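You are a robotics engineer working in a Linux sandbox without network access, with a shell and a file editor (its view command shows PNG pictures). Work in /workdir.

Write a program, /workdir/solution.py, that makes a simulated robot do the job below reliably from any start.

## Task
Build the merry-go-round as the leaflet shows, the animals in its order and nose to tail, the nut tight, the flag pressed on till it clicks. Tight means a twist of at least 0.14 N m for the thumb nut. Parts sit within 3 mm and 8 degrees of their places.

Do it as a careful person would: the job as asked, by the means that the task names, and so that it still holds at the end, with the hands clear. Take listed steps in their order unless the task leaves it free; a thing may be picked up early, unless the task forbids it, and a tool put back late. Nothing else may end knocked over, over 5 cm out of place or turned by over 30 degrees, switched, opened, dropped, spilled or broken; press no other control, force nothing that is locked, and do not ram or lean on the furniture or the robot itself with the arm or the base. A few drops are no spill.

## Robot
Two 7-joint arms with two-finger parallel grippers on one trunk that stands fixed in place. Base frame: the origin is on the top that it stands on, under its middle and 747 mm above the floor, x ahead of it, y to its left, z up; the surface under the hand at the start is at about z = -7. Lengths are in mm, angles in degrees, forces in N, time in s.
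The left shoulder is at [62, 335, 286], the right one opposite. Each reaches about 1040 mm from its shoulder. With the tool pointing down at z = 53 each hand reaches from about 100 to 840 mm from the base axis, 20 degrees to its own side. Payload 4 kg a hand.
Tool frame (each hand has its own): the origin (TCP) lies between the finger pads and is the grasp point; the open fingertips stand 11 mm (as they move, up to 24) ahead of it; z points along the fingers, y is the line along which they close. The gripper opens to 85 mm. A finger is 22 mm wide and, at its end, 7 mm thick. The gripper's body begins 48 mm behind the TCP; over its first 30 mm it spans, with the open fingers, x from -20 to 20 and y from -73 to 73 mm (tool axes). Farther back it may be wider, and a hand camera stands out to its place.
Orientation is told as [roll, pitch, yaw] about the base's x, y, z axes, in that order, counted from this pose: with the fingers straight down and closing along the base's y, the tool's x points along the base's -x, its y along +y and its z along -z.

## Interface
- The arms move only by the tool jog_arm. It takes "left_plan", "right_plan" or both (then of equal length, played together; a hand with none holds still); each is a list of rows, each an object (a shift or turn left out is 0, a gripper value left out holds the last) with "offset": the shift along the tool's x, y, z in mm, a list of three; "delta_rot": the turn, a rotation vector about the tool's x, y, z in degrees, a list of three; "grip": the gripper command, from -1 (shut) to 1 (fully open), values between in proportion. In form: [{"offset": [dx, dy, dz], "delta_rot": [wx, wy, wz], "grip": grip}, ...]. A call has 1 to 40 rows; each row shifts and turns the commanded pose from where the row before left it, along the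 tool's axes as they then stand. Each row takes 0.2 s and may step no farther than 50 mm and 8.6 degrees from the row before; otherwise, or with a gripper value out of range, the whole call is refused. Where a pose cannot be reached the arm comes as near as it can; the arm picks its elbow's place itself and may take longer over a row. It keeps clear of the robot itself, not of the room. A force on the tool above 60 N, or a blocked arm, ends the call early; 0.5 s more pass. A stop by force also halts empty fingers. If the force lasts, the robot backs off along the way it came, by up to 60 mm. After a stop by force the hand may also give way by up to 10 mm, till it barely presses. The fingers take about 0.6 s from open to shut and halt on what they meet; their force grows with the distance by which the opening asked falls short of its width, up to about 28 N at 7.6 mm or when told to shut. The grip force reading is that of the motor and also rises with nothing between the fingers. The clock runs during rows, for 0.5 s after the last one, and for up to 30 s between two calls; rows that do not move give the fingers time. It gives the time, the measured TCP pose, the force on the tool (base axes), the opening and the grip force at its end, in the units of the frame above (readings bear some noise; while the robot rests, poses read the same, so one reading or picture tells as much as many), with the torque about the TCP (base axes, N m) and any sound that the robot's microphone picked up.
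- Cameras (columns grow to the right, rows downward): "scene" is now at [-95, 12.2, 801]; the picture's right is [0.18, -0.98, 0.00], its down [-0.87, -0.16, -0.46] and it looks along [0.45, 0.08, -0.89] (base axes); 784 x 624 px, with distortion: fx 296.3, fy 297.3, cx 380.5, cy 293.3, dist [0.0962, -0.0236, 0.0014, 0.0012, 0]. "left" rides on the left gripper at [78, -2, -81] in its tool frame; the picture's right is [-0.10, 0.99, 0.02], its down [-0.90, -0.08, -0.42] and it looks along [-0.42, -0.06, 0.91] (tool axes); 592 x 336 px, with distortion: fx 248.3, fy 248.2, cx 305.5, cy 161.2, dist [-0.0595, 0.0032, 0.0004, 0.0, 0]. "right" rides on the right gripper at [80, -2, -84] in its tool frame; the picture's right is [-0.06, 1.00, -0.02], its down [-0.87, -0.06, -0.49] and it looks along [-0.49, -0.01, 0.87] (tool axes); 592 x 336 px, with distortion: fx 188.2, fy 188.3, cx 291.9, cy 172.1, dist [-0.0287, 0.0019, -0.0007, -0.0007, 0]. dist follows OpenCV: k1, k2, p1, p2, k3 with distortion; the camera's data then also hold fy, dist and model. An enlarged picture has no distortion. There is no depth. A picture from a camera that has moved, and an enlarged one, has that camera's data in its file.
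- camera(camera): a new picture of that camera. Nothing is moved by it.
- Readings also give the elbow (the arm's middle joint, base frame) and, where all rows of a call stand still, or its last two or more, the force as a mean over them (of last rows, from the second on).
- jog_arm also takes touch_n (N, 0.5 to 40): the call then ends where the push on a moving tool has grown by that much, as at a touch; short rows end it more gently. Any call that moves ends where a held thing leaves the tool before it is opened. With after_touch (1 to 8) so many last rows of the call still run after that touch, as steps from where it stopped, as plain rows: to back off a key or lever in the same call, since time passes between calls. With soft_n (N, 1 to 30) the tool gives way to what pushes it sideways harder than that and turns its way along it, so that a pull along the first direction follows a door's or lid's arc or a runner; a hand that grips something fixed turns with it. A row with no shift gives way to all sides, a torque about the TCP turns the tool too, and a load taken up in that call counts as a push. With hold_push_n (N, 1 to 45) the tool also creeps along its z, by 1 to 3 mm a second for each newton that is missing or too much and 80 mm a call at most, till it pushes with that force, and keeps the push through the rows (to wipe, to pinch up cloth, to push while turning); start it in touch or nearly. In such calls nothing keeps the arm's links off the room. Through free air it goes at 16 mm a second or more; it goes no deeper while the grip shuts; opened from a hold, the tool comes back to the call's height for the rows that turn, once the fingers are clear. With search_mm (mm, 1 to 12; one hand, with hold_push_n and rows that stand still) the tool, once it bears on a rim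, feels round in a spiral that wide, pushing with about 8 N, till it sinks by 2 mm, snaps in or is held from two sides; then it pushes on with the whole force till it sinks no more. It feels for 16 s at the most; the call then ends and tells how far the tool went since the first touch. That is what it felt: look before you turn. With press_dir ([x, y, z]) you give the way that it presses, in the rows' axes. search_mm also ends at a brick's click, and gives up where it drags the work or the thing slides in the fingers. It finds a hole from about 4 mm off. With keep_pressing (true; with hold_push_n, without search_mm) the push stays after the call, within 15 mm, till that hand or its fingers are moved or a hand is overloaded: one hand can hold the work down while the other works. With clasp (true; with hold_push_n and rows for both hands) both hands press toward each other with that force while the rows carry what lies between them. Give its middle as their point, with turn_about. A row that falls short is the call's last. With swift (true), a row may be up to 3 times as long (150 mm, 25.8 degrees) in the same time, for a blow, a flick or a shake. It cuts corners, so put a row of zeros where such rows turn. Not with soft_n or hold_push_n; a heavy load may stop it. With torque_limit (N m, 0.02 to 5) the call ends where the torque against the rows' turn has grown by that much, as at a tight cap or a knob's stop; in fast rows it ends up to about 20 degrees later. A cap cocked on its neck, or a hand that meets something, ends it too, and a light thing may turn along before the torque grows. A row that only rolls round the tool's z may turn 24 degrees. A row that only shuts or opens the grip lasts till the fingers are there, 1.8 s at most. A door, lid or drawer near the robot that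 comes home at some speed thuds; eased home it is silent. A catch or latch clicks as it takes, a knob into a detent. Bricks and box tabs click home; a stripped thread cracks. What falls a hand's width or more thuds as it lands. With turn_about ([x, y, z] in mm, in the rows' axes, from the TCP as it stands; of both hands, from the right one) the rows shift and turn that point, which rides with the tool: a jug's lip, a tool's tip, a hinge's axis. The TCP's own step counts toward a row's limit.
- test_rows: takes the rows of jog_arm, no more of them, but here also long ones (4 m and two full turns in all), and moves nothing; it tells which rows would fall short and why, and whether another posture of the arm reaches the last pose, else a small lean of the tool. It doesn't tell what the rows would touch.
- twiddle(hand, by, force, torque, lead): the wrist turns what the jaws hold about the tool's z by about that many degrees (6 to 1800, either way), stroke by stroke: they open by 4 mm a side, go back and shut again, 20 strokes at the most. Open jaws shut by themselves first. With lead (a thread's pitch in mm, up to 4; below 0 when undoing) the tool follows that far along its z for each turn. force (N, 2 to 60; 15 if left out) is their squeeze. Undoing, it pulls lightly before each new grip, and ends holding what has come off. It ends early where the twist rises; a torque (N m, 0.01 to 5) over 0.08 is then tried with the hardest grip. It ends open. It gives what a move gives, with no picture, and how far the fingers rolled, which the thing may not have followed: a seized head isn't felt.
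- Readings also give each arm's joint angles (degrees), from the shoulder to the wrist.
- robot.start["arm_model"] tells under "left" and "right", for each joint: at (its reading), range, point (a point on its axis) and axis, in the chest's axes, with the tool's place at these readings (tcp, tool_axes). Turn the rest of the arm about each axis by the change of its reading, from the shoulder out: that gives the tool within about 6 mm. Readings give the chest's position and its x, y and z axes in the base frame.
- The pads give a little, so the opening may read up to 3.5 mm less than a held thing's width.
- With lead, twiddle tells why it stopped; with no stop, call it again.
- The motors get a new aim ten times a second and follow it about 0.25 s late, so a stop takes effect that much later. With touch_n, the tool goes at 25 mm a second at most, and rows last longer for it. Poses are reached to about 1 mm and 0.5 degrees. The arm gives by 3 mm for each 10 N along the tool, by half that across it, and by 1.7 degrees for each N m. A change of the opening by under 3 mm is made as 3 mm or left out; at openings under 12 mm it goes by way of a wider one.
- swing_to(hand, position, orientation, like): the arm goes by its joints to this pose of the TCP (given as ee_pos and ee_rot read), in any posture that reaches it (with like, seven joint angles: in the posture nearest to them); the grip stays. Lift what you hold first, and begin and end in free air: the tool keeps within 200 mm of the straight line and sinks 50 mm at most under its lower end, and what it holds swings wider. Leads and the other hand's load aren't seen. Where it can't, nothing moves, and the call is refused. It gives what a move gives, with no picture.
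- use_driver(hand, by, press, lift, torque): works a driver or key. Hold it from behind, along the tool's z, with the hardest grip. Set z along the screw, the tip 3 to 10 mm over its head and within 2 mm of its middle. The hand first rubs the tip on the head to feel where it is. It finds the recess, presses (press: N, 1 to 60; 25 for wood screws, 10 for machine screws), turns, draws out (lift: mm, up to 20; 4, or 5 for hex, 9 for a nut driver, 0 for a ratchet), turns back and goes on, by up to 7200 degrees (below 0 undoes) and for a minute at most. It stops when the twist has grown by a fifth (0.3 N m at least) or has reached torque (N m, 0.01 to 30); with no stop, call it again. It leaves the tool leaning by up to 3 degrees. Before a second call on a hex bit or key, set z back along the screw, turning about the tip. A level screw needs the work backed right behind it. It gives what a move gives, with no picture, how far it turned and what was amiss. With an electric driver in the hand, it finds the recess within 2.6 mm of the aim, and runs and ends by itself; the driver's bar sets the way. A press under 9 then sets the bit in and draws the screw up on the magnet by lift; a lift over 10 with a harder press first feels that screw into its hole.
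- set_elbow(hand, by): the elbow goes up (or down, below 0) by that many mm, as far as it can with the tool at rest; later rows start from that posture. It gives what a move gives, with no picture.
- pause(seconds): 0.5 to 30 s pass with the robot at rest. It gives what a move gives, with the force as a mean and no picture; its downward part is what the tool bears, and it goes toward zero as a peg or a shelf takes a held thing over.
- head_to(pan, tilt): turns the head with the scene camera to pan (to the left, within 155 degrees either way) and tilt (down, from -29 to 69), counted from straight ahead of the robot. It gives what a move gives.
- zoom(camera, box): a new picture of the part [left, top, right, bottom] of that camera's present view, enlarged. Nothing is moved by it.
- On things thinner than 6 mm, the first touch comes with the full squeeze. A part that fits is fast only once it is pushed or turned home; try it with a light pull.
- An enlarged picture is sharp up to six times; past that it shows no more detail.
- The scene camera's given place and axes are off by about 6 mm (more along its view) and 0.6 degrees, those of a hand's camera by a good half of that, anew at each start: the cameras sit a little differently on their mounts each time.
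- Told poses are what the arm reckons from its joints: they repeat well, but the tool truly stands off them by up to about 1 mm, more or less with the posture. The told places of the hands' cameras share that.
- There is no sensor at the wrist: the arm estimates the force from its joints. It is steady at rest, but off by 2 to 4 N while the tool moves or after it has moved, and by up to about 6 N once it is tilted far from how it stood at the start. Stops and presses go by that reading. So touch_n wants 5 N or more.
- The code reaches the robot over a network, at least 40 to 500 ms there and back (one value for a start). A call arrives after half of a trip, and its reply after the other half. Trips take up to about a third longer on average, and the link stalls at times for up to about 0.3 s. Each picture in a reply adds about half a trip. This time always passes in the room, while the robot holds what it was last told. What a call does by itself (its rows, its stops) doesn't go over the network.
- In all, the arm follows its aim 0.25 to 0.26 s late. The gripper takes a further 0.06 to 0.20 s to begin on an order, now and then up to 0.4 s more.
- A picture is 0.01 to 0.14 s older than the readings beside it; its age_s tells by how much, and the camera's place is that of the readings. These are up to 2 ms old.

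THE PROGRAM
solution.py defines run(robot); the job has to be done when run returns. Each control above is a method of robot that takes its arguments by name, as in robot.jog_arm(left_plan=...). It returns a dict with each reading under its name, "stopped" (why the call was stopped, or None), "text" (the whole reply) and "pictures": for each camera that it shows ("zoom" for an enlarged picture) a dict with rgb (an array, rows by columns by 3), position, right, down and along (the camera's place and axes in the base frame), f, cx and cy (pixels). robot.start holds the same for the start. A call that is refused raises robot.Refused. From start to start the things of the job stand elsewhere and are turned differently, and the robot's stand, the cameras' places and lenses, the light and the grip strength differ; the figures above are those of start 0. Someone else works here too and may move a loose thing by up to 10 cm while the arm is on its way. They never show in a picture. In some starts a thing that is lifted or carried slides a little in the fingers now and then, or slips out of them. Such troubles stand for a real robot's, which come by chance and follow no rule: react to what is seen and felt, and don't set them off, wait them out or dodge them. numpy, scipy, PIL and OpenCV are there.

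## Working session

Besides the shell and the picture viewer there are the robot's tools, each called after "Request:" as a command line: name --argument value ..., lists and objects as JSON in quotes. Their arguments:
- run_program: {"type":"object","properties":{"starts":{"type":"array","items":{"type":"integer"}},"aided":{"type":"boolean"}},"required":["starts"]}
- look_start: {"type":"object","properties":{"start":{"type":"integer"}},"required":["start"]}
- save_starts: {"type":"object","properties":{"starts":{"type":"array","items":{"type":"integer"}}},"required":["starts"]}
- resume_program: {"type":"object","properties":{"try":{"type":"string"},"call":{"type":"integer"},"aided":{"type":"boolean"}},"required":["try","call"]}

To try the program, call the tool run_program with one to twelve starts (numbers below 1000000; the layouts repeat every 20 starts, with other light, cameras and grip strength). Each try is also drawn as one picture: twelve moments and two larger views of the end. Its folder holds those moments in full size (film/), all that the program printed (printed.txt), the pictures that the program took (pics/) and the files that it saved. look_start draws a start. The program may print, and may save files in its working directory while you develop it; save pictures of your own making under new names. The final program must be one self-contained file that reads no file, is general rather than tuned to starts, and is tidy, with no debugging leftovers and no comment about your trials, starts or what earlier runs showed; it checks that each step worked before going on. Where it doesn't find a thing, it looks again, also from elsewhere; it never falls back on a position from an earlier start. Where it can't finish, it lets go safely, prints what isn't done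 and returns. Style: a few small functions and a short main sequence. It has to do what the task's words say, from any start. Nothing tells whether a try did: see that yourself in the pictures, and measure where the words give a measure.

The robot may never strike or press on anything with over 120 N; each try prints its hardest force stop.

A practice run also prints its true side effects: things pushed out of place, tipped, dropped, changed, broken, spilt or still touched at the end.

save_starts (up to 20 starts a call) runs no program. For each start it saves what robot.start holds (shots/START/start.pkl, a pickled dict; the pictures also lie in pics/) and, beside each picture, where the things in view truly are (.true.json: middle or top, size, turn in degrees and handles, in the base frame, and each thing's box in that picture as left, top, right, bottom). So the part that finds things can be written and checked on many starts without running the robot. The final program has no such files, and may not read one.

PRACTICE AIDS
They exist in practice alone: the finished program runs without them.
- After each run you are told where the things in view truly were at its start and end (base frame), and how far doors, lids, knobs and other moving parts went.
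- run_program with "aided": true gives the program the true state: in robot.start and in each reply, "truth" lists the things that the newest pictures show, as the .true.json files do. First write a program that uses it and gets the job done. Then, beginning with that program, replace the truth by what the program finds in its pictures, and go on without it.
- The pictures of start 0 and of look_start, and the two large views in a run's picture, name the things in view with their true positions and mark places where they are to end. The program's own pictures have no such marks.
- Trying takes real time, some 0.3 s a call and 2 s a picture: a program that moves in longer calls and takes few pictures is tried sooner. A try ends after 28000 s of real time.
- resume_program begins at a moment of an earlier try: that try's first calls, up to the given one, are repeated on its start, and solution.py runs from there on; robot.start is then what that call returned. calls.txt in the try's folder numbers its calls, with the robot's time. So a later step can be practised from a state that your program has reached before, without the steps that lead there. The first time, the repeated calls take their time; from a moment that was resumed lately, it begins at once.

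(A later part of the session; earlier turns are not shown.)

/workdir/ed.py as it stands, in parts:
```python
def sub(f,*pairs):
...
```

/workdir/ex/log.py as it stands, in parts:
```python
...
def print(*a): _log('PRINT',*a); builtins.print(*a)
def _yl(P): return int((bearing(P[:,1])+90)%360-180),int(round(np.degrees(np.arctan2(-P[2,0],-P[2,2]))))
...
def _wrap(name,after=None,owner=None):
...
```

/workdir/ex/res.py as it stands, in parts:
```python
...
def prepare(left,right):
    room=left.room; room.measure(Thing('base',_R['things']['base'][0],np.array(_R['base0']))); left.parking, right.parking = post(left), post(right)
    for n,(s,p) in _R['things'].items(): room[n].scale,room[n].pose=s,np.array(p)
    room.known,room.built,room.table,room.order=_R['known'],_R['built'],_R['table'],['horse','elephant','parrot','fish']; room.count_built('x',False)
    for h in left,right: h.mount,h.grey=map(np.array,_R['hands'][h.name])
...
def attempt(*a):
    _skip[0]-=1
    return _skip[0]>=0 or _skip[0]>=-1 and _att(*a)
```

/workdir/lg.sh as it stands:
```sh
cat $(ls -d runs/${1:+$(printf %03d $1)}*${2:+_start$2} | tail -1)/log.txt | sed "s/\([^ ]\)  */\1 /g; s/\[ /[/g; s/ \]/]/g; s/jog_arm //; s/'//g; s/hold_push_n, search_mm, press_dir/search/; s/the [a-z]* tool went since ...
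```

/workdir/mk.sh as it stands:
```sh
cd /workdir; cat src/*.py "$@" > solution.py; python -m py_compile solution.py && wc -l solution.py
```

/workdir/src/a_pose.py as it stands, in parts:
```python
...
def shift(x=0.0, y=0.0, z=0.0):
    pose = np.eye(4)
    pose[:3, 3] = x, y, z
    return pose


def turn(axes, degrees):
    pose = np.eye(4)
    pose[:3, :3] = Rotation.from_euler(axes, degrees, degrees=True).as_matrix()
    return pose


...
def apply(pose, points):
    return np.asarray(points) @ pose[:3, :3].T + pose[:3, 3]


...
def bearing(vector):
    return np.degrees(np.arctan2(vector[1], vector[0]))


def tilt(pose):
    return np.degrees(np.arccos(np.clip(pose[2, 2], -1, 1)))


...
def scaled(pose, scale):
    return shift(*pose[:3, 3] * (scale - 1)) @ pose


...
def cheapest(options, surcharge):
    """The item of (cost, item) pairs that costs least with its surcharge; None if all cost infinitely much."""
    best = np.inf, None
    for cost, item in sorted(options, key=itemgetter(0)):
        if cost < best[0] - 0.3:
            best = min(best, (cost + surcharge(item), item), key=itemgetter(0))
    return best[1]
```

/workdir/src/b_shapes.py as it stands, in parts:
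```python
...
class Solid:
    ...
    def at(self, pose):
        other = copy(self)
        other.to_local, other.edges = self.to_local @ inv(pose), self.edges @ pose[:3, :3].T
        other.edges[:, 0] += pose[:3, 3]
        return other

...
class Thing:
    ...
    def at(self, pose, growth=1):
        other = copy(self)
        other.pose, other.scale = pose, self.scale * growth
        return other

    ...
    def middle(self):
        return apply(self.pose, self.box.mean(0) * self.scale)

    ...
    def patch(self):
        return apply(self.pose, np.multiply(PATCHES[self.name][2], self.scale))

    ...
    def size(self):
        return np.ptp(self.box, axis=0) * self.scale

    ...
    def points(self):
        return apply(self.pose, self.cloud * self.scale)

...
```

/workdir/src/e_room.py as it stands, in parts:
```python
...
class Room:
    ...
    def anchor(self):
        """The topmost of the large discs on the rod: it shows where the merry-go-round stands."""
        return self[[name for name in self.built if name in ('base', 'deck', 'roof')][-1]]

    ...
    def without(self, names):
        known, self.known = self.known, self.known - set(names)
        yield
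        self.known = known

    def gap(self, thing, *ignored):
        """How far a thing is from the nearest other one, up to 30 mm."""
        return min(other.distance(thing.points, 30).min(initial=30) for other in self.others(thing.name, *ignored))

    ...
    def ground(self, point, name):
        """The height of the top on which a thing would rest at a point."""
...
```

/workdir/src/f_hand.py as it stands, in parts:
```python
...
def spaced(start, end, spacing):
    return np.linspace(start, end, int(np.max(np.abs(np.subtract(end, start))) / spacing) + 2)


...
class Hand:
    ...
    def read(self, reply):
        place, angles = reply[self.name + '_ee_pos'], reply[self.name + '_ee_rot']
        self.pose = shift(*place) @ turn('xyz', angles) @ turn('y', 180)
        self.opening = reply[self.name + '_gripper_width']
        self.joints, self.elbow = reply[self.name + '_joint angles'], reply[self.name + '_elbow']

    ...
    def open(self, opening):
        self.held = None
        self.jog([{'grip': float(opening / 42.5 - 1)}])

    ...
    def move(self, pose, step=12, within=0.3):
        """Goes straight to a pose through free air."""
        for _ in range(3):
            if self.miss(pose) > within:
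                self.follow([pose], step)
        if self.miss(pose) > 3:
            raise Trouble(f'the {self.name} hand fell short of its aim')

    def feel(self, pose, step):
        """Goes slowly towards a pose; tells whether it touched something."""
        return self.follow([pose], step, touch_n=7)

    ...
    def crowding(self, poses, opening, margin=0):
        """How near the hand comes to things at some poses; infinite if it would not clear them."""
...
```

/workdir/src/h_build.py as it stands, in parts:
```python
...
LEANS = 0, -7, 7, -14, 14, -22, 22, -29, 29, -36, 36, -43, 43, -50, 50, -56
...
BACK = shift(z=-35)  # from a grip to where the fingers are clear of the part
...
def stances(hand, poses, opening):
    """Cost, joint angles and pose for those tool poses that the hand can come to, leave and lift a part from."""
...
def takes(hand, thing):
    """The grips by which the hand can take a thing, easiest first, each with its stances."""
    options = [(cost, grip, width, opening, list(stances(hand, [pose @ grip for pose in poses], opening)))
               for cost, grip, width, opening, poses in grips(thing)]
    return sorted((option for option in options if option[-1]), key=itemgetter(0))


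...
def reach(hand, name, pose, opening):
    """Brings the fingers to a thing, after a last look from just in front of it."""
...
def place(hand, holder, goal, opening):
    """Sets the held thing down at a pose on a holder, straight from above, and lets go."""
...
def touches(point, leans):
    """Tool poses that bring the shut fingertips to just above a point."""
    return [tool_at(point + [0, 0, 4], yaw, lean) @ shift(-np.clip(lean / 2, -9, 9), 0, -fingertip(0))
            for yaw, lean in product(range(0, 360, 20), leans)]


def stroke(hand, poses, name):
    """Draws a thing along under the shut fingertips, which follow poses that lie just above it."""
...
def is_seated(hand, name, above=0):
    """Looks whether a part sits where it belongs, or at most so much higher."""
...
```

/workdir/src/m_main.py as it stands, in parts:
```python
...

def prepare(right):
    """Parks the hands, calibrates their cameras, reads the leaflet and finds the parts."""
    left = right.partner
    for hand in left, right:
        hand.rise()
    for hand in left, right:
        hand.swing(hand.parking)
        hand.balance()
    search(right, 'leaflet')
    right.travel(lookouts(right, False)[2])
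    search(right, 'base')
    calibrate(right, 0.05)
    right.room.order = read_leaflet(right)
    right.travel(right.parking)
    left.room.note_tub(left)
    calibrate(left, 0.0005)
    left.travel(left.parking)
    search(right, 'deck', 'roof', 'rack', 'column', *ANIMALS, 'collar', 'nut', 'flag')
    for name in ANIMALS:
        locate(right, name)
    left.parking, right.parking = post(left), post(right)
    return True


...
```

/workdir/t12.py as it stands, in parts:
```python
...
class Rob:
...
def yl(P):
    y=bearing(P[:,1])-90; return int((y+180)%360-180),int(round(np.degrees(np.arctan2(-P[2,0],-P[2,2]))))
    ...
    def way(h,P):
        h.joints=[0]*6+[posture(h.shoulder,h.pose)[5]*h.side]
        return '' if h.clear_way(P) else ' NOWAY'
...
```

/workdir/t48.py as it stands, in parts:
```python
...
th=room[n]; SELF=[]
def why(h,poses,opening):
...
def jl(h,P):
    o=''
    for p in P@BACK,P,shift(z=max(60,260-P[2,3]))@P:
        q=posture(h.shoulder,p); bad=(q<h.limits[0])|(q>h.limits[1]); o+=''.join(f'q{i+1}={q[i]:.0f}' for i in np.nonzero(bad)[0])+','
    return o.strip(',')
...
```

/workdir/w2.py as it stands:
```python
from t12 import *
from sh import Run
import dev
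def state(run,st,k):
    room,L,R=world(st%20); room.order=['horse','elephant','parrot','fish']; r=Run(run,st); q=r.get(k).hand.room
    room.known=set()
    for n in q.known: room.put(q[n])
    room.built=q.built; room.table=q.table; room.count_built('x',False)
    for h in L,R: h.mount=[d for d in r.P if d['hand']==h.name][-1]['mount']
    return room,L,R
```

```bash
cd /workdir && cp -r src src_bak_ctx12 && cat src/g_find.py; cat rs.py ex/res.py; grep -n "def cheapest" -A12 src/*.py
```

```text
# ---------------------------------------------------------------- finding things

def lookouts(hand, ahead):
    """Tool poses from which the camera looks over the table, or ahead at the leaflet."""
    if ahead:
        return [tool_at((270, y * hand.side, 410), 0, lean) @ shift(*-hand.mount[:3, 3])
                for y, lean in product((10, 110, -70), (17, 35))]
    places = (400, 370, 180, 0), (330, 330, 180, 10), (410, 120, 180, 0), (400, 220, 130, 10), (330, 300, 250, 0)
    return [tool_at((x, y * hand.side, 350), yaw * hand.side, lean) for x, y, yaw, lean in places]


def post(hand):
    """A parking pose from which the camera looks across at the merry-go-round."""
    aside = np.array([110, 300 * hand.side, 0])
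    return tool_at(hand.room['base'].middle + aside + [0, 0, 230], bearing(-aside), 30)


def spot(hand, overview, name):
    """Enlarges the likeliest places of a thing in an overview, and notes it if one of them shows it."""
    room, found = hand.room, []
    hunches = [list(room.guesses(overview, name, place, (0, 20, 40))) for place in room.spots(overview, name)[:4]]
    if name in HEIGHTS and room[name].pose is not None:  # it may have slipped down the rod
        hunches.append([room[name].at(room.seat(name) @ turn('z', bearing(room[name].pose[:, 0])))])
    for guesses in hunches:
        reach = max(14, PATCHES[name][1] * 0.8)
        picture = hand.picture(np.mean([guess.middle for guess in guesses], 0), room[name].size.max() / 2 + reach + 8)
        seen = recognise(picture, guesses, reach, room.others(name))
        found += [(score, thing) for score, thing in seen if name == 'leaflet' or picture.tint(thing) > 0.15]
        if any(score > SURE for score, _ in found):
            break
    if found:
        room.note(room.settled(max(found, key=itemgetter(0))[1], overview.eye))


def search(hand, *names, skip=0):
    """Finds things anywhere on the table: from where the hands are, then from one lookout after another."""
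    room, hands, ahead = hand.room, (hand, hand.partner), 'leaflet' in names
    room.known -= set(names)
    stations = [(each, each.pose) for each in hands if not ahead]
    stations += [(each, pose) for each in hands for pose in lookouts(each, ahead)]
    for each, pose in stations[skip:] + stations[:skip]:
        each.travel(pose)
        if not each.held and pose[2, 3] > 240:
            each.open(85)
        overview = each.picture()
        for name in names:
            if name not in room.known:
                spot(each, overview, name)
        if room.known.issuperset(names):
            return
    raise Trouble('not found: ' + ', '.join(set(names) - room.known))


def go_to_see(hand, thing, options):
    """Goes to that one of some (cost, tool pose) options that suits best for a picture of a thing."""
    def surcharge(pose):
        cost = hand.strain([pose, shift(z=100) @ pose]) + hand.room.whim()
        if cost < np.inf:
            cost += hand.crowding([pose], hand.opening, 5 if hand.held else 25)
        if cost < np.inf:
            view = Picture(hand, hand.lens, pose, hand.blinds(pose))
            cost += 4 - 4 * view.share(thing, hand.room.others(thing.name))
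            if thing.name in ANIMALS:  # seen edge on, head and tail look much the same
                cost += 5 * max(0, 0.3 - abs(unit(view.eye - thing.middle) @ thing.pose[:3, 1]))
        return cost
    pose = cheapest(options, surcharge)
    if pose is None:
        raise Trouble(f'there is no view of the {thing.name}')
    hand.travel(pose)


def viewpoints(hand, thing, earlier, aside=0, leans=(-50, -27, 0, 15, 30)):
    """Costs and tool poses that aim the camera at a thing, or aside of it; cheap if unlike earlier pictures."""
    now = posture(hand.shoulder, hand.pose)
    for yaw, lean, farther in product(range(0, 360, 20), leans, (0, 60, 130)):
        tool = tool_at((0, 0, 0), yaw, lean)
        eye, sight = (tool @ hand.mount)[:3, 3], (tool @ hand.mount)[:3, :3] @ unit([aside, 0, 1])
        pose = shift(*(thing.middle - sight * (215 + thing.size.max() / 3 + farther) - eye)) @ tool
        alike = sum(6 * max(0, 0.6 - norm(sight - unit(thing.middle - picture.eye)))
                    + 0.4 * pose[:3, 1] @ picture.tool[:3, 1] for picture in earlier)
        yield alike + farther / 120 + abs(lean - 8) / 70 + abs(posture(hand.shoulder, pose) - now).max() / 200, pose


def look(hand, name, earlier, *style):
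    """A picture of a thing from a new side, and its likeliest poses; if it is gone, it is found anew."""
    room, earlier = hand.room, list(earlier)
    for skip in 0, 0, 2, 4:
        if name not in room.known:
            search(hand, name, skip=skip)
        thing = room[name]
        go_to_see(hand, thing, viewpoints(hand, thing, earlier, *style))
        picture = hand.portrait(thing)
        found = recognise(picture, [thing, *room.guesses(picture, name, thing.patch)], 14, room.others(name))
        if found:
            room.note(found[0][1])
            return picture, [thing for _, thing in found]
        earlier.append(picture)
        room.known.discard(name)
    raise Trouble(f'the {name} cannot be made out')


def locate(hand, name):
    """Measures the pose of a thing from two sides."""
    room, views = hand.room, []
    for _ in range(5):
        views.insert(0, look(hand, name, [picture for picture, _ in views]))
        for view in views[1:]:
            pictures, found = zip(view, views[0])
            eyes = [picture.eye for picture in pictures]
            middle = crossing(eyes, [things[0].middle for things in found])
            _, thing = max((fit(guess.centred(middle), pictures, (3, 3, 3, 8, 8, 8), 2.5, room.others(name))
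                            for things in found for guess in things[:2]), key=itemgetter(0))
            if min(picture.score(thing, room.others(name)) for picture in pictures) > SEEN - 0.05:
                return room.note(room.settled(thing, np.mean(eyes, 0)))
    raise Trouble(f'the views of the {name} do not agree')


def glance(hand, thing, spread):
    """Corrects the pose of a thing from where the hand is; tells whether it is still about there, or hidden."""
    def merit(pair):
        return pair[0] - abs(bearing((inv(thing.pose) @ pair[1].pose)[:, 0])) ** 2 / 45000

    picture, others = hand.portrait(thing), hand.room.others(thing.name)
    spin = 180 // len(thing.alike()) if thing.name == 'deck' else 0
    spun = [thing.at(thing.pose @ turn('z', yaw)) for yaw in range(-spin, spin + 1, 3)]
    slid = sorted((picture.slide(guess, 6, 1.5) for guess in spun), key=merit)
    score, seen = max((fit(guess, [picture], spread, 2, others) for _, guess in [(0, thing)] + slid[-3:]), key=merit)
    if score > SEEN - 0.1:
        hand.room.note(seen)
    return score > SEEN - 0.1 or picture.share(thing, others) < 0.35


def calibrate(hand, size_spread):
    """Finds how the camera truly sits on the hand, from views of the base that have to agree."""
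    room, told, matches = hand.room, hand.mount, []

    def change(values):
        hand.mount = told @ from_vector(values)
        return room['base'].at(shift(*values[6:9]) @ level(room['base'].pose), 1 + values[9])

    for style in list(product((-0.6, 0.6), ((0, 15), (-50, -40)))) * 6:
        before = room['base']
        picture, _ = look(hand, 'base', [match[0] for match in matches], *style)
        if norm((room['base'].middle - before.middle)[:2]) > 20:
            matches = []
        matches += picture.match(room['base'], 0.7)
        if len(matches) == 8:
            base = solve(change, (3, 3, 5, 0.35, 0.35, 0.35, 20, 20, 20, size_spread), matches)
            if min(match[0].score(base) for match in matches) > SEEN - 0.1:
                return room.measure(base)
            matches, hand.mount = matches[4:], told
    raise Trouble(f'the views of the {hand.name} camera do not agree')


ICONS = (110.5, 0, 257), (190.5, 0, 257), (-129.5, 0, 172), (-49.5, 0, 172)  # of the leaflet's four animal steps


def read_leaflet(hand):
    """The animals in the order in which the leaflet's steps show them."""
    for pose in lookouts(hand, True):
        hand.travel(pose)
        spot(hand, hand.picture(), 'leaflet')
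        shares = []
        for icon in apply(hand.room['leaflet'].pose @ SHEET, ICONS):
            picture = hand.picture(icon, 30)
            pixels = picture.project(icon) + np.mgrid[-9:10, -9:10].T * picture.focal / norm(icon - picture.eye)
            colours = sample(picture.rgb, pixels)
            shares.append([0 if name == 'horse' else likeness(colours, name, 45).mean() for name in ANIMALS])
        steps, animals = linear_sum_assignment(shares, maximize=True)
        if sorted(np.array(shares)[steps, animals])[1] > 0.05:
            return [ANIMALS[k] for k in animals]
    raise Trouble('the leaflet cannot be read')
# rs.py RUN START K NSKIP : state of picture K as a resume prelude
from sh import *
r=Run(*sys.argv[1:3]); k=int(sys.argv[3]); d=r.P[k]
S=dict(things={n:(float(s),None if p is None else p.tolist()) for n,(s,p) in d['things'].items()},known=d['known'],built=d['built'],table=float(d['table']),
  hands={h:[(e['mount'].tolist(),np.array(e['grey']).tolist()) for e in r.P if e['hand']==h][-1] for h in('left','right')},base0=next(e for e in r.P if 'rack' in e['known'])['things']['base'][1].tolist())
open('ex/res.py','w').write(f'''
_R={S!r}
def prepare(left,right):
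    room=left.room; room.measure(Thing('base',_R['things']['base'][0],np.array(_R['base0']))); left.parking, right.parking = post(left), post(right)
    for n,(s,p) in _R['things'].items(): room[n].scale,room[n].pose=s,np.array(p)
    room.known,room.built,room.table,room.order=_R['known'],_R['built'],_R['table'],['horse','elephant','parrot','fish']; room.count_built('x',False)
    for h in left,right: h.mount,h.grey=map(np.array,_R['hands'][h.name])
_att=attempt; _skip=[{sys.argv[4]}]
def attempt(*a):
    _skip[0]-=1
    return _skip[0]>=0 or _skip[0]>=-{sys.argv[5] if len(sys.argv)>5 else 99} and _att(*a)
''')
print('resume at call',d['n']-1,d['stack'],d['built'],d['held'] and d['held'][0])

_R={'things': {'base': (1.0320538128233192, [[0.02105502940500499, 0.9997783182969884, 0.0, 258.846055110279], [-0.9997783182969896, 0.021055029405005334, 0.0, 95.81932164679331], [0.0, 0.0, 0.9999999999999998, -7.309041808685168], [0.0, 0.0, 0.0, 1.0]]), 'collar': (1.0320538128233192, [[0.9471989099598298, -0.32064657330292984, 0.0, 259.41945054086597], [0.3206465733029303, 0.9471989099598301, 0.0, 94.79070780585882], [0.0, 0.0, 0.9999999999999999, 15.164068315397936], [0.0, 0.0, 0.0, 1.0]]), 'deck': (1.0320538128233192, [[0.9579791602655406, 0.28683780869496517, 0.0, 259.18122318000104], [-0.28683780869496517, 0.9579791602655406, 0.0, 94.88715652277475], [0.0, 0.0, 1.0, 23.016897986070333], [0.0, 0.0, 0.0, 1.0]]), 'column': (1.0320538128233192, [[-0.4082474793599935, -0.9128712919115223, 0.0, 288.8523092568546], [0.9128712919115223, -0.4082474793599935, 0.0, -102.96608858104257], [0.0, 0.0, 1.0, 6.678952864703724], [0.0, 0.0, 0.0, 1.0]]), 'roof': (1.0320538128233192, [[0.9999995585173815, -0.00093966219573806, 0.0, 314.2957824850327], [0.00093966219573806, 0.9999995585173815, 0.0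, 326.9392729997828], [0.0, 0.0, 1.0, -6.555427916767748], [0.0, 0.0, 0.0, 1.0]]), 'nut': (1.0320538128233192, [[-0.7664268373750598, -0.6423316144728233, 0.0, 223.12005585671616], [0.6423316144728233, -0.7664268373750598, 0.0, -318.2739952803947], [0.0, 0.0, 1.0, -7.721047135296482], [0.0, 0.0, 0.0, 1.0]]), 'flag': (1.0320538128233192, [[-0.2302994421375968, 0.06691620989935317, 0.9708163512239671, 180.9511307954879], [0.9527398579480951, 0.21860873913926016, 0.2109430782201355, -249.60305054597916], [-0.19811342717785435, 0.9735155057956951, -0.11409921098410956, 3.1455442984891335], [0.0, 0.0, 0.0, 1.0]]), 'horse': (1.0320538128233192, [[0.2993749450328152, -0.9541355471245159, 0.0, 308.6871662665156], [0.954135547124516, 0.2993749450328153, 0.0, 79.70302347304468], [0.0, 0.0, 0.9999999999999999, 34.16215495918283], [0.0, 0.0, 0.0, 1.0]]), 'elephant': (1.0320538128233192, [[-0.9550847599116641, -0.29633275449143165, 0.0, 273.1316980175245], [0.29633275449143165, -0.9550847599116641, 0.0, 142.61008981298465], [0.0, 0.0, 1.0, 33.62107418219579], [0.0, 0.0, 0.0, 1.0]]), 'parrot': (1.0320538128233192, [[0.9875601875230066, 0.15724145769969172, 0.0, 363.4314782924736], [-0.15724145769969172, 0.9875601875230066, 0.0, -209.4633507310946], [0.0, 0.0, 0.9999999999999999, 6.678952864703724], [0.0, 0.0, 0.0, 1.0]]), 'fish': (1.0320538128233192, [[-0.9867714685061025, -0.1621174541568854, 0.0, 352.0265395879333], [0.1621174541568854, -0.9867714685061025, 0.0, -280.69197077108214], [0.0, 0.0, 0.9999999999999999, 6.678952864703724], [0.0, 0.0, 0.0, 1.0]]), 'rack': (1.0320538128233192, [[0.986777451312627, 0.16208103399520993, 0.0, 328.3503544791586], [-0.16208103399520993, 0.986777451312627, 0.0, -172.2194116432691], [0.0, 0.0, 1.0000000000000002, -7.721047135296482], [0.0, 0.0, 0.0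, 1.0]]), 'leaflet': (1.0, [[0.9999441612023192, -0.00718269596041534, -0.00775134544001823, 442.2388441567392], [0.007240234456681923, 0.9999462548205564, 0.007420678901224379, 71.0783694901321], [0.007697628362199236, -0.007476386097777053, 0.9999424234267263, -6.7051728110903355], [0.0, 0.0, 0.0, 1.0]])}, 'known': {'nut', 'horse', 'elephant', 'fish', 'base', 'leaflet', 'collar', 'deck', 'rack', 'column', 'flag', 'parrot', 'roof'}, 'built': ['base', 'collar', 'deck', 'horse'], 'table': -7.7210471352957715, 'hands': {'left': ([[-0.0016989886019406232, -0.9330359824755929, -0.3597790555932016, 72.35220495935113], [0.998032954164264, -0.024128968196365293, 0.05786203674199102, 6.931809735850211], [-0.06266845968972931, -0.3589730467592023, 0.931241652773614, -77.8327291165486], [0.0, 0.0, 0.0, 1.0]], [147.9629669189453, 142.52748107910156, 127.3828125]), 'right': ([[-0.007306847666302282, -0.9148438124552811, -0.403741760026713, 78.35987105997606], [0.9987545469668884, 0.013251282928341986, -0.04810154273740914, 2.6037353388562803], [0.049355495034972746, -0.4035903892723903, 0.913607592348495, -85.49677146792023], [0.0, 0.0, 0.0, 1.0]], [140.67129516601562, 138.495361328125, 125.74073791503906])}, 'base0': [[0.9999090391413202, -0.013487529183723765, 0.0, 258.0835587702128], [0.013487529183723765, 0.9999090391413202, 0.0, 94.8647922938736], [0.0, 0.0, 1.0, -7.7210471352957715], [0.0, 0.0, 0.0, 1.0]]}
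def prepare(left,right):
    room=left.room; room.measure(Thing('base',_R['things']['base'][0],np.array(_R['base0']))); left.parking, right.parking = post(left), post(right)
    for n,(s,p) in _R['things'].items(): room[n].scale,room[n].pose=s,np.array(p)
    room.known,room.built,room.table,room.order=_R['known'],_R['built'],_R['table'],['horse','elephant','parrot','fish']; room.count_built('x',False)
    for h in left,right: h.mount,h.grey=map(np.array,_R['hands'][h.name])
_att=attempt; _skip=[4]
def attempt(*a):
    _skip[0]-=1
    return _skip[0]>=0 or _skip[0]>=-1 and _att(*a)
src/a_pose.py:104:def cheapest(options, surcharge):
src/a_pose.py-105-    """The item of (cost, item) pairs that costs least with its surcharge; None if all cost infinitely much."""
src/a_pose.py-106-    best = np.inf, None
src/a_pose.py-107-    for cost, item in sorted(options, key=itemgetter(0)):
src/a_pose.py-108-        if cost < best[0] - 0.3:
src/a_pose.py-109-            best = min(best, (cost + surcharge(item), item), key=itemgetter(0))
src/a_pose.py-110-    return best[1]
```

```bash
cd /workdir && for s in 52 55; do echo == $s; X=xxxx bash lg.sh 43 $s | grep -n -i "60 N\|force\|overload" | head -5; cat runs/043_start$s/printed.txt | tail -5; done; sed -n 770,782p runs/043_start37/calls.txt | cut -c1-120
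```

```text
== 52
84:419 #222 [] [345 -278.9 68.4] F [-2.7 2 -0.5] w 27.6 stops so far: 1, the hardest at 60 N : the force on the tool passed its limit at 60 N (the readings are from after the stop)
88:430 #228 [touch_n] [418.7 -114.1 38.2] F [-0.4 0.4 1.5] w 27.6 stops so far: 1, the hardest at 60 N : TOUCH
99:482 #257 set_elbow [by] [377.5 -49 155.8] F [-1.4 0.2 0.6] w 85.1 stops so far: 1, the hardest at 60 N
101:492 #263 set_elbow [by] [405.6 -90.6 155.5] F [-1.5 1 0] w 85.1 stops so far: 1, the hardest at 60 N
104:501 #266 set_elbow [by] [417.7 -199.3 147.3] F [-0.4 0 1] w 85.1 stops so far: 1, the hardest at 60 N
Trying again: the right hand was stopped on its way.
Trying again: the nut is no longer where it was.
All done.
== 55
80:370 #194 [touch_n] [269.5 -54.4 41] F [-3.7 2.1 0.9] w 24.8 stops so far: 1, the hardest at 60 N : the force on the tool passed its limit at 60 N (the readings are from after the stop)
93:440 #222 [touch_n] [366.5 302.6 41.7] F [0 -1.7 1] w 42.8 stops so far: 1, the hardest at 60 N
98:470 #240 [touch_n] [269.8 -49.6 206.6] F [0.1 2.8 0.7] w 27.9 stops so far: 1, the hardest at 60 N
99:471 #241 [touch_n] [270.1 -49.8 203.5] F [0.3 2.7 1.2] w 27.9 stops so far: 1, the hardest at 60 N
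100:472 #242 [touch_n] [270.1 -50 200.8] F [0.1 2.3 1.1] w 27.9 stops so far: 1, the hardest at 60 N
All done.
770 1663.8 s twiddle
771 1665.2 s jog_arm
772 1667.7 s jog_arm
773 1667.7 s zoom
774 1670.3 s jog_arm
775 1672.1 s jog_arm
776 1673.8 s jog_arm
777 1673.9 s zoom
778 1674.7 s zoom
779 1678.2 s jog_arm
780 1681.2 s jog_arm
781 1681.9 s jog_arm
782 1682.0 s zoom
```

```bash
cd /workdir && X=xxxx bash lg.sh 43 52 | sed -n 68,96p | sed 's/stops so far: 1, the hardest at 60 N//'; echo; X=xxxx bash lg.sh 43 55 | sed -n 66,86p| sed 's/stops so far: 1, the hardest at 60 N//'; grep -n "^#\?2[12][0-9] " runs/043_start52/joints.txt | head -3; head -2 runs/043_start52/joints.txt
```

```text
328 locate flag p57 0.70 [430.6 -66.4 10.1] y-99 t73.4 err[-0.4 0.6 1.1] y-99 t74
333 look elephant (120, 0) p58 0.86 [387.5 -73 30.7] y-179 t0.9 err[0.5 1 0.7] y-179 t0
341 look elephant (-100, 0) p59 0.86 [387.9 -73 31.1] y-178 t0.6 err[0.9 1 1.1] y-179 t0
341 locate elephant p59 0.85 [387.7 -73.1 30.8] y-179 t0.0 err[0.7 0.9 0.8] y-179 t0
344 look fish (-99, 0) p60 0.80 [392 -148.3 30.6] y-179 t0.8 err[-0 0.7 -1.4] y-179 t0
357 look fish (140, 15) p61 0.87 [391.1 -147.6 31.3] y-179 t0.2 err[-0.9 1.4 -0.7] y-179 t0
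357 locate fish p61 0.83 [391.8 -147.9 31.8] y-179 t0.0 err[-0.2 1.1 -0.2] y-179 t0
393 #197 set_elbow [by] [412.3 -125.6 90.9] F [0.8 -1.9 -0.4] w 42.1 
396 #199 set_elbow [by] [416.9 -97.4 84] F [-0.9 1.2 -1.3] w 42.1 
397 glance collar True p62 0.97 d[-1 0 -0] y106.1
402 #205 [touch_n] [418.8 -114.9 38] F [-1.5 0.9 0.3] w 42.1 
403 pick collar (99, -29) w27.6 [-7.8 0.9 21.3]
408 #209 set_elbow [by] [348.7 -169.9 137.6] F [0.8 1.2 -0.1] w 27.6 
408 glance rack True p63 0.95 d[-1.2 -0.6 0] y1.2
414 check_hold p64 own0.93 both0.84>0.84/2/10 fix0.87[-0.5 0.5 -0.5] d[-0.6 -0.3 1.2 -0 -0.1 -0] [346.4 -283.3 49.7] y97 t0.2 err[-0.6 0.7 1.7] y-3 t0
414 glance rack True p67 0.00 d[0 0 0] y1.2
419 #222 [] [345 -278.9 68.4] F [-2.7 2 -0.5] w 27.6  : the force on the tool passed its limit at 60 N (the readings are from after the stop)
419 travel TROUBLE the right hand was stopped on its way
419 place TROUBLE the right hand was stopped on its way
419 PRINT Trying again: the right hand was stopped on its way.
430 #228 [touch_n] [418.7 -114.1 38.2] F [-0.4 0.4 1.5] w 27.6  : TOUCH
430 lower collar True (99, -29) short 1.1
441 spot r rack p69 0.89 [351.5 -186.2 2.6] y1 t0.0 err[1.5 0.8 0.6] y-89 t0
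443 spot r collar p71 0.87 [420.4 -118 15.5] y-31 t0.0 err[0.4 1 0.5] y5 t0
448 look collar (-100, 0) p72 0.89 [420.2 -118.6 14.5] y-1 t0.2 err[0.2 0.4 -0.5] y5 t0
455 look collar (119, 0) p73 0.93 [419.6 -118.2 15.2] y0 t0.3 err[-0.4 0.8 0.2] y5 t0
455 locate collar p73 0.89 [419.9 -118.3 15.5] y-156 t0.0 err[-0.1 0.7 0.5] y5 t0
455 is_seated collar False [140 -189.4 -6.5 0 0 0]
458 look flag (100, 0) p74 0.67 [430.8 -66.1 9.3] y-99 t73.9 err[-0.2 0.9 0.3] y-99 t73

331 check_hold p54 own0.92 both0.93>0.93/1/10 fix0.89[-0.1 -0.4 0.7] d[-0.8 -0.6 0.3 -0.2 0.4 0] [261.7 -52.8 175.6] y14 t0.5 err[-1.3 0.2 -0.4] y-19 t0
331 glance base True p57 0.80 d[0.2 -0.3 0] y20.0
337 #182 [touch_n] [270 -54 195.3] F [-0.4 2.7 2.6] w 24.8 
339 #183 [touch_n] [270.1 -54.1 192.1] F [-1.1 3.7 4] w 24.8 
340 #184 [touch_n] [270.4 -53.8 189.8] F [-1 3.7 3.4] w 24.8 
341 #185 [touch_n] [270.5 -53.8 187.7] F [-0.8 3.5 3.7] w 24.8 
342 #186 [touch_n] [270.2 -53.8 185.1] F [-0.6 4 3.5] w 24.8 
343 #187 [touch_n] [270.5 -54.7 182.3] F [-1.1 2.8 3.4] w 24.8 
346 #188 [touch_n] [270.2 -54 157.7] F [-2 2.5 4.9] w 24.8 : TOUCH
348 #189 [hold_push_n, press_dir] [270.2 -54 157.7] F [-3.3 2.2 7.3] w 24.8 
352 #190 [search] [269.3 -54 150.8] F [-1.3 2 3.3] w 24.8 went: [-0.8, 0.1, -6.8] : SANK
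354 #191 [touch_n] [269.3 -54.1 150.8] F [-0.7 1.1 3] w 24.8 : TOUCH
356 #192 [hold_push_n, press_dir] [269.3 -54 150.8] F [-0.8 0.6 7.7] w 24.8 
367 #193 [search] [268.2 -54 67.5] F [-1.5 0.9 1.1] w 24.8 went: [-1.4, 0.0, -83.2]
370 #194 [touch_n] [269.5 -54.4 41] F [-3.7 2.1 0.9] w 24.8  : the force on the tool passed its limit at 60 N (the readings are from after the stop)
370 lower collar True (159, 33) short -0.2
373 place base
376 look collar (-179, 16) p58 0.96 [262.6 -52.2 17.5] y14 t0.3 err[-1.4 -0.2 -1.5] y-19 t0
386 look collar (-40, -27) p59 0.84 [264.5 -51.7 20.7] y14 t0.7 err[0.5 0.3 1.7] y-19 t0
386 locate collar p59 0.88 [264.2 -52.3 19.2] y-9 t0.0 err[0.2 -0.3 0.2] y-19 t0
386 glance base True p60 0.93 d[1.6 0.2 -0] y18.0
145:211 410 r jog 5 [ 347 -279  127] [  46   25   15  123   23   49 -138] [ 190 -200  663]
146:212 411 r jog 5 [ 345 -278   71] [  47   34   16  125   24   39 -143] [ 223 -157  631]
147:213 412 r jog 1 [ 346 -279   70] [  47   34   16  125   24   38 -143] [ 225 -156  631]
3 1 l jog 2 [424 175 370] [ -6  14 -39  81   9  87 147] [162 349 693]
4 2 r jog 2 [ 485 -242  370] [-26  28 -65  73  25  93 145] [ 229 -425  659]
```

```bash
cd /workdir; awk '$1>=209 && $1<=226' runs/043_start52/joints.txt; sed -n 212,224p runs/043_start52/calls.txt; python sh.py 3 43:52 63 64 65 66 67 68; ls runs/043_start52/film; awk '$1>=190 && $1<=196' runs/043_start55/joints.txt
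```

```text
209 408 r set 0 [ 348 -169  137] [  55   31   10  108   17   62 -144] [ 190 -153  644]
211 410 r jog 5 [ 347 -279  127] [  46   25   15  123   23   49 -138] [ 190 -200  663]
212 411 r jog 5 [ 345 -278   71] [  47   34   16  125   24   39 -143] [ 223 -157  631]
213 412 r jog 1 [ 346 -279   70] [  47   34   16  125   24   38 -143] [ 225 -156  631]
214 413 r jog 1 [ 346 -279   70] [  47   34   16  125   24   39 -143] [ 226 -158  632]
216 414 l jog 1 [389 372 311] [ -4  19  29  92 -25  96 -32] [199 347 682]
220 416 r jog 1 [ 346 -278   70] [  48   34   17  125   24   38 -144] [ 225 -155  631]
221 417 r jog 1 [ 345 -278   69] [  48   34   17  126   24   38 -143] [ 225 -153  631]
222 418 r jog 1 [ 345 -278   68] [  47   34   16  125   24   38 -143] [ 226 -155  630]
223 420 r jog 5 [ 344 -278  129] [  48   25   17  123   23   50 -138] [ 185 -196  665]
224 422 r jog 9 [ 418 -114  116] [  54   40   10   95   18   63 -136] [ 223 -113  607]
225 424 r jog 5 [ 418 -114   56] [  54   46   11   97   18   55 -138] [241 -85 577]
226 425 r jog 1 [ 418 -114   56] [  54   46   11   97   18   55 -138] [240 -87 577]
212 411.7 s jog_arm
213 412.5 s jog_arm
214 413.4 s jog_arm
215 413.5 s zoom
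216 414.3 s jog_arm
217 414.4 s zoom
218 414.5 s zoom
219 415.8 s zoom
220 416.8 s jog_arm
221 417.6 s jog_arm
222 418.8 s jog_arm
223 420.4 s jog_arm
224 422.8 s jog_arm
00_0s.png
01_54s.png
02_105s.png
03_165s.png
04_275s.png
05_458s.png
06_776s.png
07_967s.png
08_1200s.png
09_1482s.png
10_1824s.png
11_2172s.png
190 352 r jog 3 [269 -54 150] [ 31  32   3 106 -30  69 -29] [ 258 -214  638]
191 353 r jog 40 [269 -54 150] [ 31  32   3 106 -30  69 -29] [ 258 -214  638]
192 355 r jog 6 [269 -54 150] [ 31  33   3 106 -30  69 -29] [ 259 -215  637]
193 366 r jog 3 [268 -54  67] [ 30  40   1 111 -34  55 -22] [ 300 -193  604]
194 370 r jog 16 [269 -54  41] [ 30  44   1 112 -35  51 -19] [ 317 -188  586]
195 371 r jog 1 [269 -54  40] [ 30  44   1 112 -35  51 -19] [ 317 -188  586]
196 373 r jog 3 [287 -62  70] [ 29  41   2 109 -32  57 -22] [ 304 -199  603]
```

View /workdir/v/a.png

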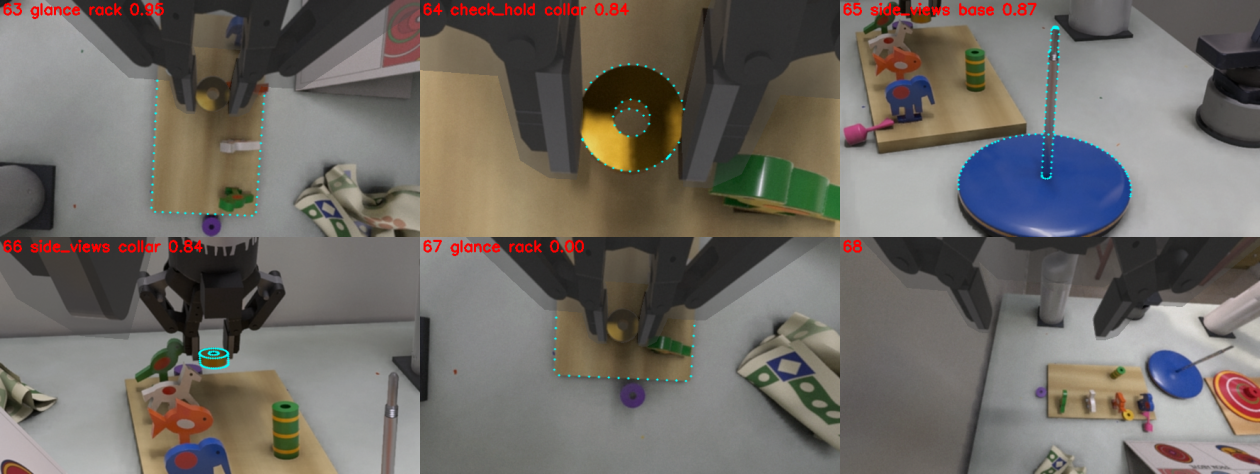

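```bash
cd /workdir && cat ed.py && cat > /tmp/e.py <<'EOF'
import sys; sys.path.insert(0,'/workdir')
from ed import sub
sub('h_build',
"if total < best[0] and hand.crowding([end[2]], width) < np.inf:",
"if total < best[0] and hand.crowding([shift(z=z) @ end[2] for z in (0, 15, 30)], width) < np.inf:",
"""    for stop in slots + [top for top in tops if room.gap(thing.at(top), 'rack') > 22]:
""",
"""    roomiest = sorted(((room.gap(thing.at(top), 'rack'), top) for top in tops), key=itemgetter(0), reverse=True)
    for stop in slots + [top for gap, top in roomiest if gap > 22]:
""",
("def drag(hand, name):","def is_seated("),
'''def ways_out(hand, name):
    """Straight ways, in steps, that slide a part to where there are more grips for it; the best first."""
    room, thing, ways = hand.room, hand.room[name], []
    if thing.size[2] > 38 and tilt(thing.pose) < 20:  # it would topple
        return []
    board = max(thing.middle[1] + 1, room.anchor.middle[1] + 40)  # it lies to the left and has no model
    with room.without([name]):
        now = len(takes(hand, thing))
        for length, yaw in product((30, 60, 100, 150), range(0, 360, 30)):
            moves = [shift(*apply(turn('z', yaw), [part, 0, 0])) for part in spaced(15, length, 15)]
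            moved = thing.at(moves[-1] @ thing.pose)
            fall = room.ground(thing.middle, name) - room.ground(apply(scaled(moves[-1], 1.2), thing.middle), name)
            gaps = [room.gap(thing.at(shift(z=3) @ move @ thing.pose)) for move in [shift()] + moves]
            if min(gaps[1:]) > min(0, gaps[0]) and moved.middle[1] < board:
                ways.append((len(takes(hand, moved)) / (1 + length / 200 + abs(fall) / 5), moves))
    return [moves for gain, moves in sorted(ways, key=itemgetter(0), reverse=True) if gain > now]


def sliding_pose(hand, name, tips, moves):
    """That one of some tool poses from which the shut fingers best go along with a part's moves, if any can."""
    def surcharge(pose):
        return sum(next(stances(hand, [move @ pose], 0), [np.inf])[0] for move in moves[::-3])

    options = [(cost - tilt(pose) / 20, pose) for cost, _, pose in stances(hand, tips, 0)]
    with hand.room.without([name]):
        return cheapest(options, surcharge)


def shove(hand, name):
    """Pushes the flag out of a tight spot by the side of its round sleeve; tells whether there was a way."""
    for moves in ways_out(hand, name) if name == 'flag' else []:
        behind = apply(scaled(moves[0], -1.8), hand.room[name].patch) - [0, 0, 3]
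        moves = [moves[0] @ move for move in moves]
        pose = sliding_pose(hand, name, touches(behind, LEANS[:7]), moves)
        if pose is not None:
            reach(hand, name, pose, 0)
            hand.feel(moves[-1] @ hand.pose, 3)
            hand.move(hand.pose @ BACK, within=2)
            return True
    return False


def drag(hand, name):
    """Draws a part out of a tight spot under the fingertips; tells whether there was a way."""
    thing = hand.room[name]
    body = thing.points[norm((thing.points - thing.patch)[:, :2], axis=1) < 14]
    top = body[body[:, 2] > body[:, 2].max() - 2].mean(0)
    for moves in ways_out(hand, name):
        pose = sliding_pose(hand, name, touches(top, LEANS), moves)
        if pose is not None:
            stroke(hand, [pose, moves[-1] @ pose], name)
            return True
    return False


''')
sub('m_main',"product((carry, drag), (hand, hand.partner))","product((carry, shove, drag), (hand, hand.partner))")
EOF
python /tmp/e.py && bash mk.sh && cat > t53.py <<'EOF'
from w2 import *
run,st,k=map(int,sys.argv[1:4]); n='flag'
room,L,R=state(run,st,k); t=room[n]; print(t.middle,tilt(t.pose),room['base'].middle,room['rack'].middle)
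G=drag.__globals__; G['stroke']=lambda h,P,n:print('STROKE',h.name,yl(P[0]),(P[1]-P[0])[:3,3])
def rch(h,n,p,o): h.pose=p; print('REACH',h.name,yl(p),apply(p,[0,0,24.5]).round(1),t.patch.round(1))
G['reach']=rch
for h in R,L:
    h.feel=lambda p,s,h=h:print('PUSH',(p-h.pose)[:3,3].round()); h.move=lambda *a,**k:0
    t0=time.time(); print(h.name,len(takes(h,t)),shove(h,n),drag(h,n),time.time()-t0)
EOF
for k in 189 212 215 218 221; do python t53.py 43 37 $k; done
```

```text
def sub(f,*pairs):
    p=[x for x in __import__('glob').glob('/workdir/src/*.py')+__import__('glob').glob('/workdir/ex/*.py') if f in x.split('/')[-1]]; assert len(p)==1,p; p=p[0]; s=open(p).read()
    for a,b in zip(pairs[::2],pairs[1::2]):
        if isinstance(a,tuple):
            i=s.index(a[0]); j=s.index(a[1],i) if a[1] else len(s); s=s[:i]+b+s[j:]
        else:
            assert a in s,a; s=s.replace(a,b)
    open(p,'w').write(s)
1528 solution.py
[324.75  -5.31  14.55] 71.78601104565631 [259.38  99.9   86.8 ] [ 338.89 -160.56    7.01]
STROKE right (140, 22) [51.96 30.    0.  ]
right 0 False True 141.7589282989502
STROKE left (120, 7) [86.6 50.   0. ]
left 0 False True 65.8867597579956
[331.02   2.34  12.96] 74.7566633403154 [259.38  99.9   86.8 ] [ 338.89 -160.56    7.01]
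STROKE right (140, 22) [51.96 30.    0.  ]
right 0 False True 141.75930190086365
STROKE left (-20, -22) [86.6 50.   0. ]
left 0 False True 83.47943997383118
Still running in the background as job /tmp/bash_jobs.1000/cfcdc841cfd8 (pid 14558).
```

```bash
cd /workdir && kill -- -$(cat /tmp/bash_jobs.1000/cfcdc841cfd8/pid) 2>/dev/null; cat /tmp/bash_jobs.1000/cfcdc841cfd8/stdout | tail -14; nproc; grep -n "def scaled" -A5 src/a_pose.py; cat > t54.py <<'EOF'
from t48 import *
print(th.patch.round(1),room.table)
t0=time.time(); print(len(takes(R,th)),time.time()-t0)
for yaw in 0,30,60,180:
    m=shift(*apply(turn('z',yaw),[15,0,0]))
    behind=apply(scaled(m,-1.8),th.patch)-[0,0,3]; print('dir',yaw,behind.round())
    for P in touches(behind,(-22,0,22,-36,36))[::]:
        w=why(R,[P,P@scaled(BACK,.4),P@BACK],0)
        if 'roof' not in w and 0<=yl(P)[0]<180: print('  ',yl(P),w,jl(R,P))
EOF
timeout 300 python t54.py 43 37 189 flag
```

```text
STROKE left (-20, -22) [86.6 50.   0. ]
left 0 False True 83.47943997383118
[332.18   5.07  11.44] 78.12731079706174 [259.38  99.9   86.8 ] [ 338.89 -160.56    7.01]
STROKE right (-40, -22) [51.96 30.    0.  ]
right 0 False True 197.62300062179565
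STROKE left (-20, -29) [ 75.  129.9   0. ]
left 0 False True 121.30695533752441
[343.84  10.9   10.27] 72.11812020485165 [259.38  99.9   86.8 ] [ 338.89 -160.56    7.01]
REACH right (140, 22) [298.2   7.2  15.7] [327.9  15.3  11.3]
PUSH [39. 22.  0.]
STROKE right (140, 14) [25.98 15.    0.  ]
right 0 True True 155.34679913520813
STROKE left (140, 14) [25.98 15.    0.  ]
left 0 False True 94.15984225273132
2
75:def scaled(pose, scale):
76-    return shift(*pose[:3, 3] * (scale - 1)) @ pose
77-
78-
79-def tool_at(point, yaw, lean):
80-    """A tool pose with the fingers down, leaning towards its camera (or away, below 0)."""
[310.6   2.6  11.4] -0.5882229249510362
0 10.21364974975586
dir 0 [284.   3.   8.]
   (59, 36)  q3=154q4=173,q3=151q4=174,q5=16
   (80, 36)  q3=148q4=137,q3=146q4=143
   (100, 22)  q4=80
   (100, 36)  q4=95,q4=106
   (120, 22)  
   (120, 36)  
   (140, 36)  
   (160, 36)  
dir 30 [287. -11.   8.]
   (40, 36) rack-4.2  q3=153q4=-155,q3=150q4=-159
   (59, 22) rack-3.7  q4=159q5=8,q4=168q5=14
   (59, 36) rack-4.2  q3=156q4=171,q3=152q4=172,q5=17
   (80, 22) rack-2.6  q4=98q5=13,q4=122q5=15
   (80, 36) rack-2.4  q3=149q4=134,q3=146q4=141
   (100, 22) rack-1.4  q4=81
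   (100, 36) rack-1.5  q4=93,q4=104
   (120, 22) rack-3.6  
   (120, 36) rack-3.4  
   (140, 22) rack-3.7  
   (140, 36) rack-4.2  
   (160, 36) rack-4.2  
dir 60 [297. -21.   8.]
   (0, -36) rack-4.2  
   (40, 36) rack-4.2  q3=154q4=-159,q3=151q4=-162
   (59, 22) rack-3.7  q4=152q5=9,q4=164q5=15
   (59, 36) rack-4.2  q3=156q4=167,q3=152q4=169
   (80, 22) flag-0.8 rack-3.7  q4=94q5=14,q4=119q5=15
   (80, 36) rack-4.2  q3=148q4=130,q3=146q4=138
   (100, 22) rack-3.7  q4=78
   (100, 36) rack-4.2  q4=89,q4=100
   (120, 22) rack-3.7  
   (120, 36) rack-4.2  
   (140, 22) rack-3.7  
   (140, 36) rack-4.2  
   (160, 22) rack-3.7  
   (160, 36) rack-4.2  
dir 180 [338.   3.   8.]
   (0, -22) flag-0.8 rack-0.6  
   (0, -36) flag-1.9 rack-1.0  
   (20, -36) flag-0.7  
   (59, 36) flag-1.1  q3=147q4=162,q3=144q4=165
   (80, 22)  q5=15,q4=93q5=14
   (80, 36)  q4=121,q4=129
   (100, 22)  
   (100, 36)  q4=81,q4=90
   (120, 22)  
   (120, 36)  
   (140, 22)  
   (140, 36) flag-0.5 rack-0.3  
   (160, 22) flag-1.2 rack-0.6  
   (160, 36) flag-2.0 rack-1.3 leaf-1.9  
```

```bash
cd /workdir && cat > /tmp/e.py <<'EOF'
import sys; sys.path.insert(0,'/workdir')
from ed import sub
sub('h_build',
("def ways_out(hand, name):","def is_seated("),
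'''def sliding_pose(hand, name, tips, moves):
    """That one of some tool poses from which the shut fingers best go along with a part's moves, if any can."""
    def surcharge(pose):
        return sum(next(stances(hand, [move @ pose], 0), [np.inf])[0] for move in moves[::-3])

    options = [(cost - tilt(pose) / 20, pose) for cost, _, pose in stances(hand, tips, 0)]
    with hand.room.without([name]):
        return cheapest(options, surcharge)


def shove(hand, name, moves):
    """Pushes a small round part along from behind; tells whether there was room for that."""
    behind = apply(scaled(moves[0], -1.8), hand.room[name].patch) - [0, 0, 3]
    moves = [moves[0] @ move for move in moves]
    pose = sliding_pose(hand, name, touches(behind, LEANS[:9]), moves)
    if pose is not None:
        reach(hand, name, pose, 0)
        hand.feel(moves[-1] @ hand.pose, 3)
        hand.move(hand.pose @ BACK, within=2)
    return pose is not None


def drag(hand, name, moves):
    """Draws a part along under the fingertips; tells whether there was room for that."""
    thing = hand.room[name]
    body = thing.points[norm((thing.points - thing.patch)[:, :2], axis=1) < 14]
    pose = sliding_pose(hand, name, touches(body[body[:, 2] > body[:, 2].max() - 2].mean(0), LEANS), moves)
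    if pose is not None:
        stroke(hand, [pose, moves[-1] @ pose], name)
    return pose is not None


def work_free(hand, name):
    """Slides a part to where there are more ways to grip it; tells whether there was such a place."""
    room, thing, ways = hand.room, hand.room[name], []
    if thing.size[2] > 38 and tilt(thing.pose) < 20:  # it would topple
        return False
    board = max(thing.middle[1] + 1, room.anchor.middle[1] + 40)  # it lies to the left and has no model
    with room.without([name]):
        now = len(takes(hand, thing))
        for length, yaw in product((30, 60, 100, 150), np.arange(0, 360, 30) + bearing(room['rack'].pose[:, 0])):
            moves = [shift(*apply(turn('z', yaw), [part, 0, 0])) for part in spaced(15, length, 15)]
            moved = thing.at(moves[-1] @ thing.pose)
            fall = room.ground(thing.middle, name) - room.ground(apply(scaled(moves[-1], 1.2), thing.middle), name)
            gaps = [room.gap(thing.at(shift(z=3) @ move @ thing.pose)) for move in [shift()] + moves]
            if min(gaps[1:]) > min(0, gaps[0]) - 0.5 and moved.middle[1] < board:
                ways.append((len(takes(hand, moved)) / (1 + length / 200 + abs(fall) / 5), moves))
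    ways = [moves for gain, moves in sorted(ways, key=itemgetter(0), reverse=True) if gain > now]
    return any(means(hand, name, moves) for means, moves in product((shove, drag) if name == 'flag' else (drag,), ways))


''')
sub('m_main',"product((carry, shove, drag), (hand, hand.partner))","product((carry, work_free), (hand, hand.partner))")
EOF
python /tmp/e.py && bash mk.sh && sed -i 's/shove(h,n),drag(h,n)/work_free(h,n)/; s/for h in R,L:/for h in R,:/' t53.py && ps aux | grep python | head; grep -n "drag\|stroke" ex/log.py; timeout 400 python t53.py 43 37 189
```

```text
1524 solution.py
agent    14743  0.0  0.0   4320  2676 ?        S    14:46   0:00 grep python
68:_wrap('stroke',lambda r,h,P,n:f'{n} {h.name} {_yl(P[0])} {_yl(P[-1])} {len(P)}')
70:_wrap('drag',lambda r,h,n:f'{n} {r} {_yl(h.pose)}')
[324.75  -5.31  14.55] 71.78601104565631 [259.38  99.9   86.8 ] [ 338.89 -160.56    7.01]
REACH right (-40, -29) [277.6   5.1  16.8] [310.6   2.6  11.4]
PUSH [114.  11.   0.]
right 0 True 126.42049312591553
```

```bash
cd /workdir && python - <<'EOF'
s=open('rs.py').read()
s=s.replace("def prepare(left,right):\n    room=left.room;","def prepare(right):\n    left=right.partner; room=left.room;").replace("def attempt(*a):\n    _skip[0]-=1","def attempt(*a):\n    if len(a)==2: return prepare(a[0]) or True\n    _skip[0]-=1")
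open('rs.py','w').write(s)
s=open('ex/log.py').read()
s=s.replace("_wrap('drag',lambda r,h,n:f'{n} {r} {_yl(h.pose)}')","_wrap('drag',lambda r,h,n,m:f'{n} {r} {_yl(h.pose)}')\n_wrap('shove',lambda r,h,n,m:f'{n} {r} {_yl(h.pose)}')")
open('ex/log.py','w').write(s)
EOF
python rs.py 43 37 187 14; bash mk.sh ex/res.py ex/log.py
```

```text
resume at call 781 ['is_seated', 'locate', 'look'] ['base', 'collar', 'deck', 'column', 'horse', 'elephant', 'parrot', 'fish', 'roof', 'nut'] None
1613 solution.py
```

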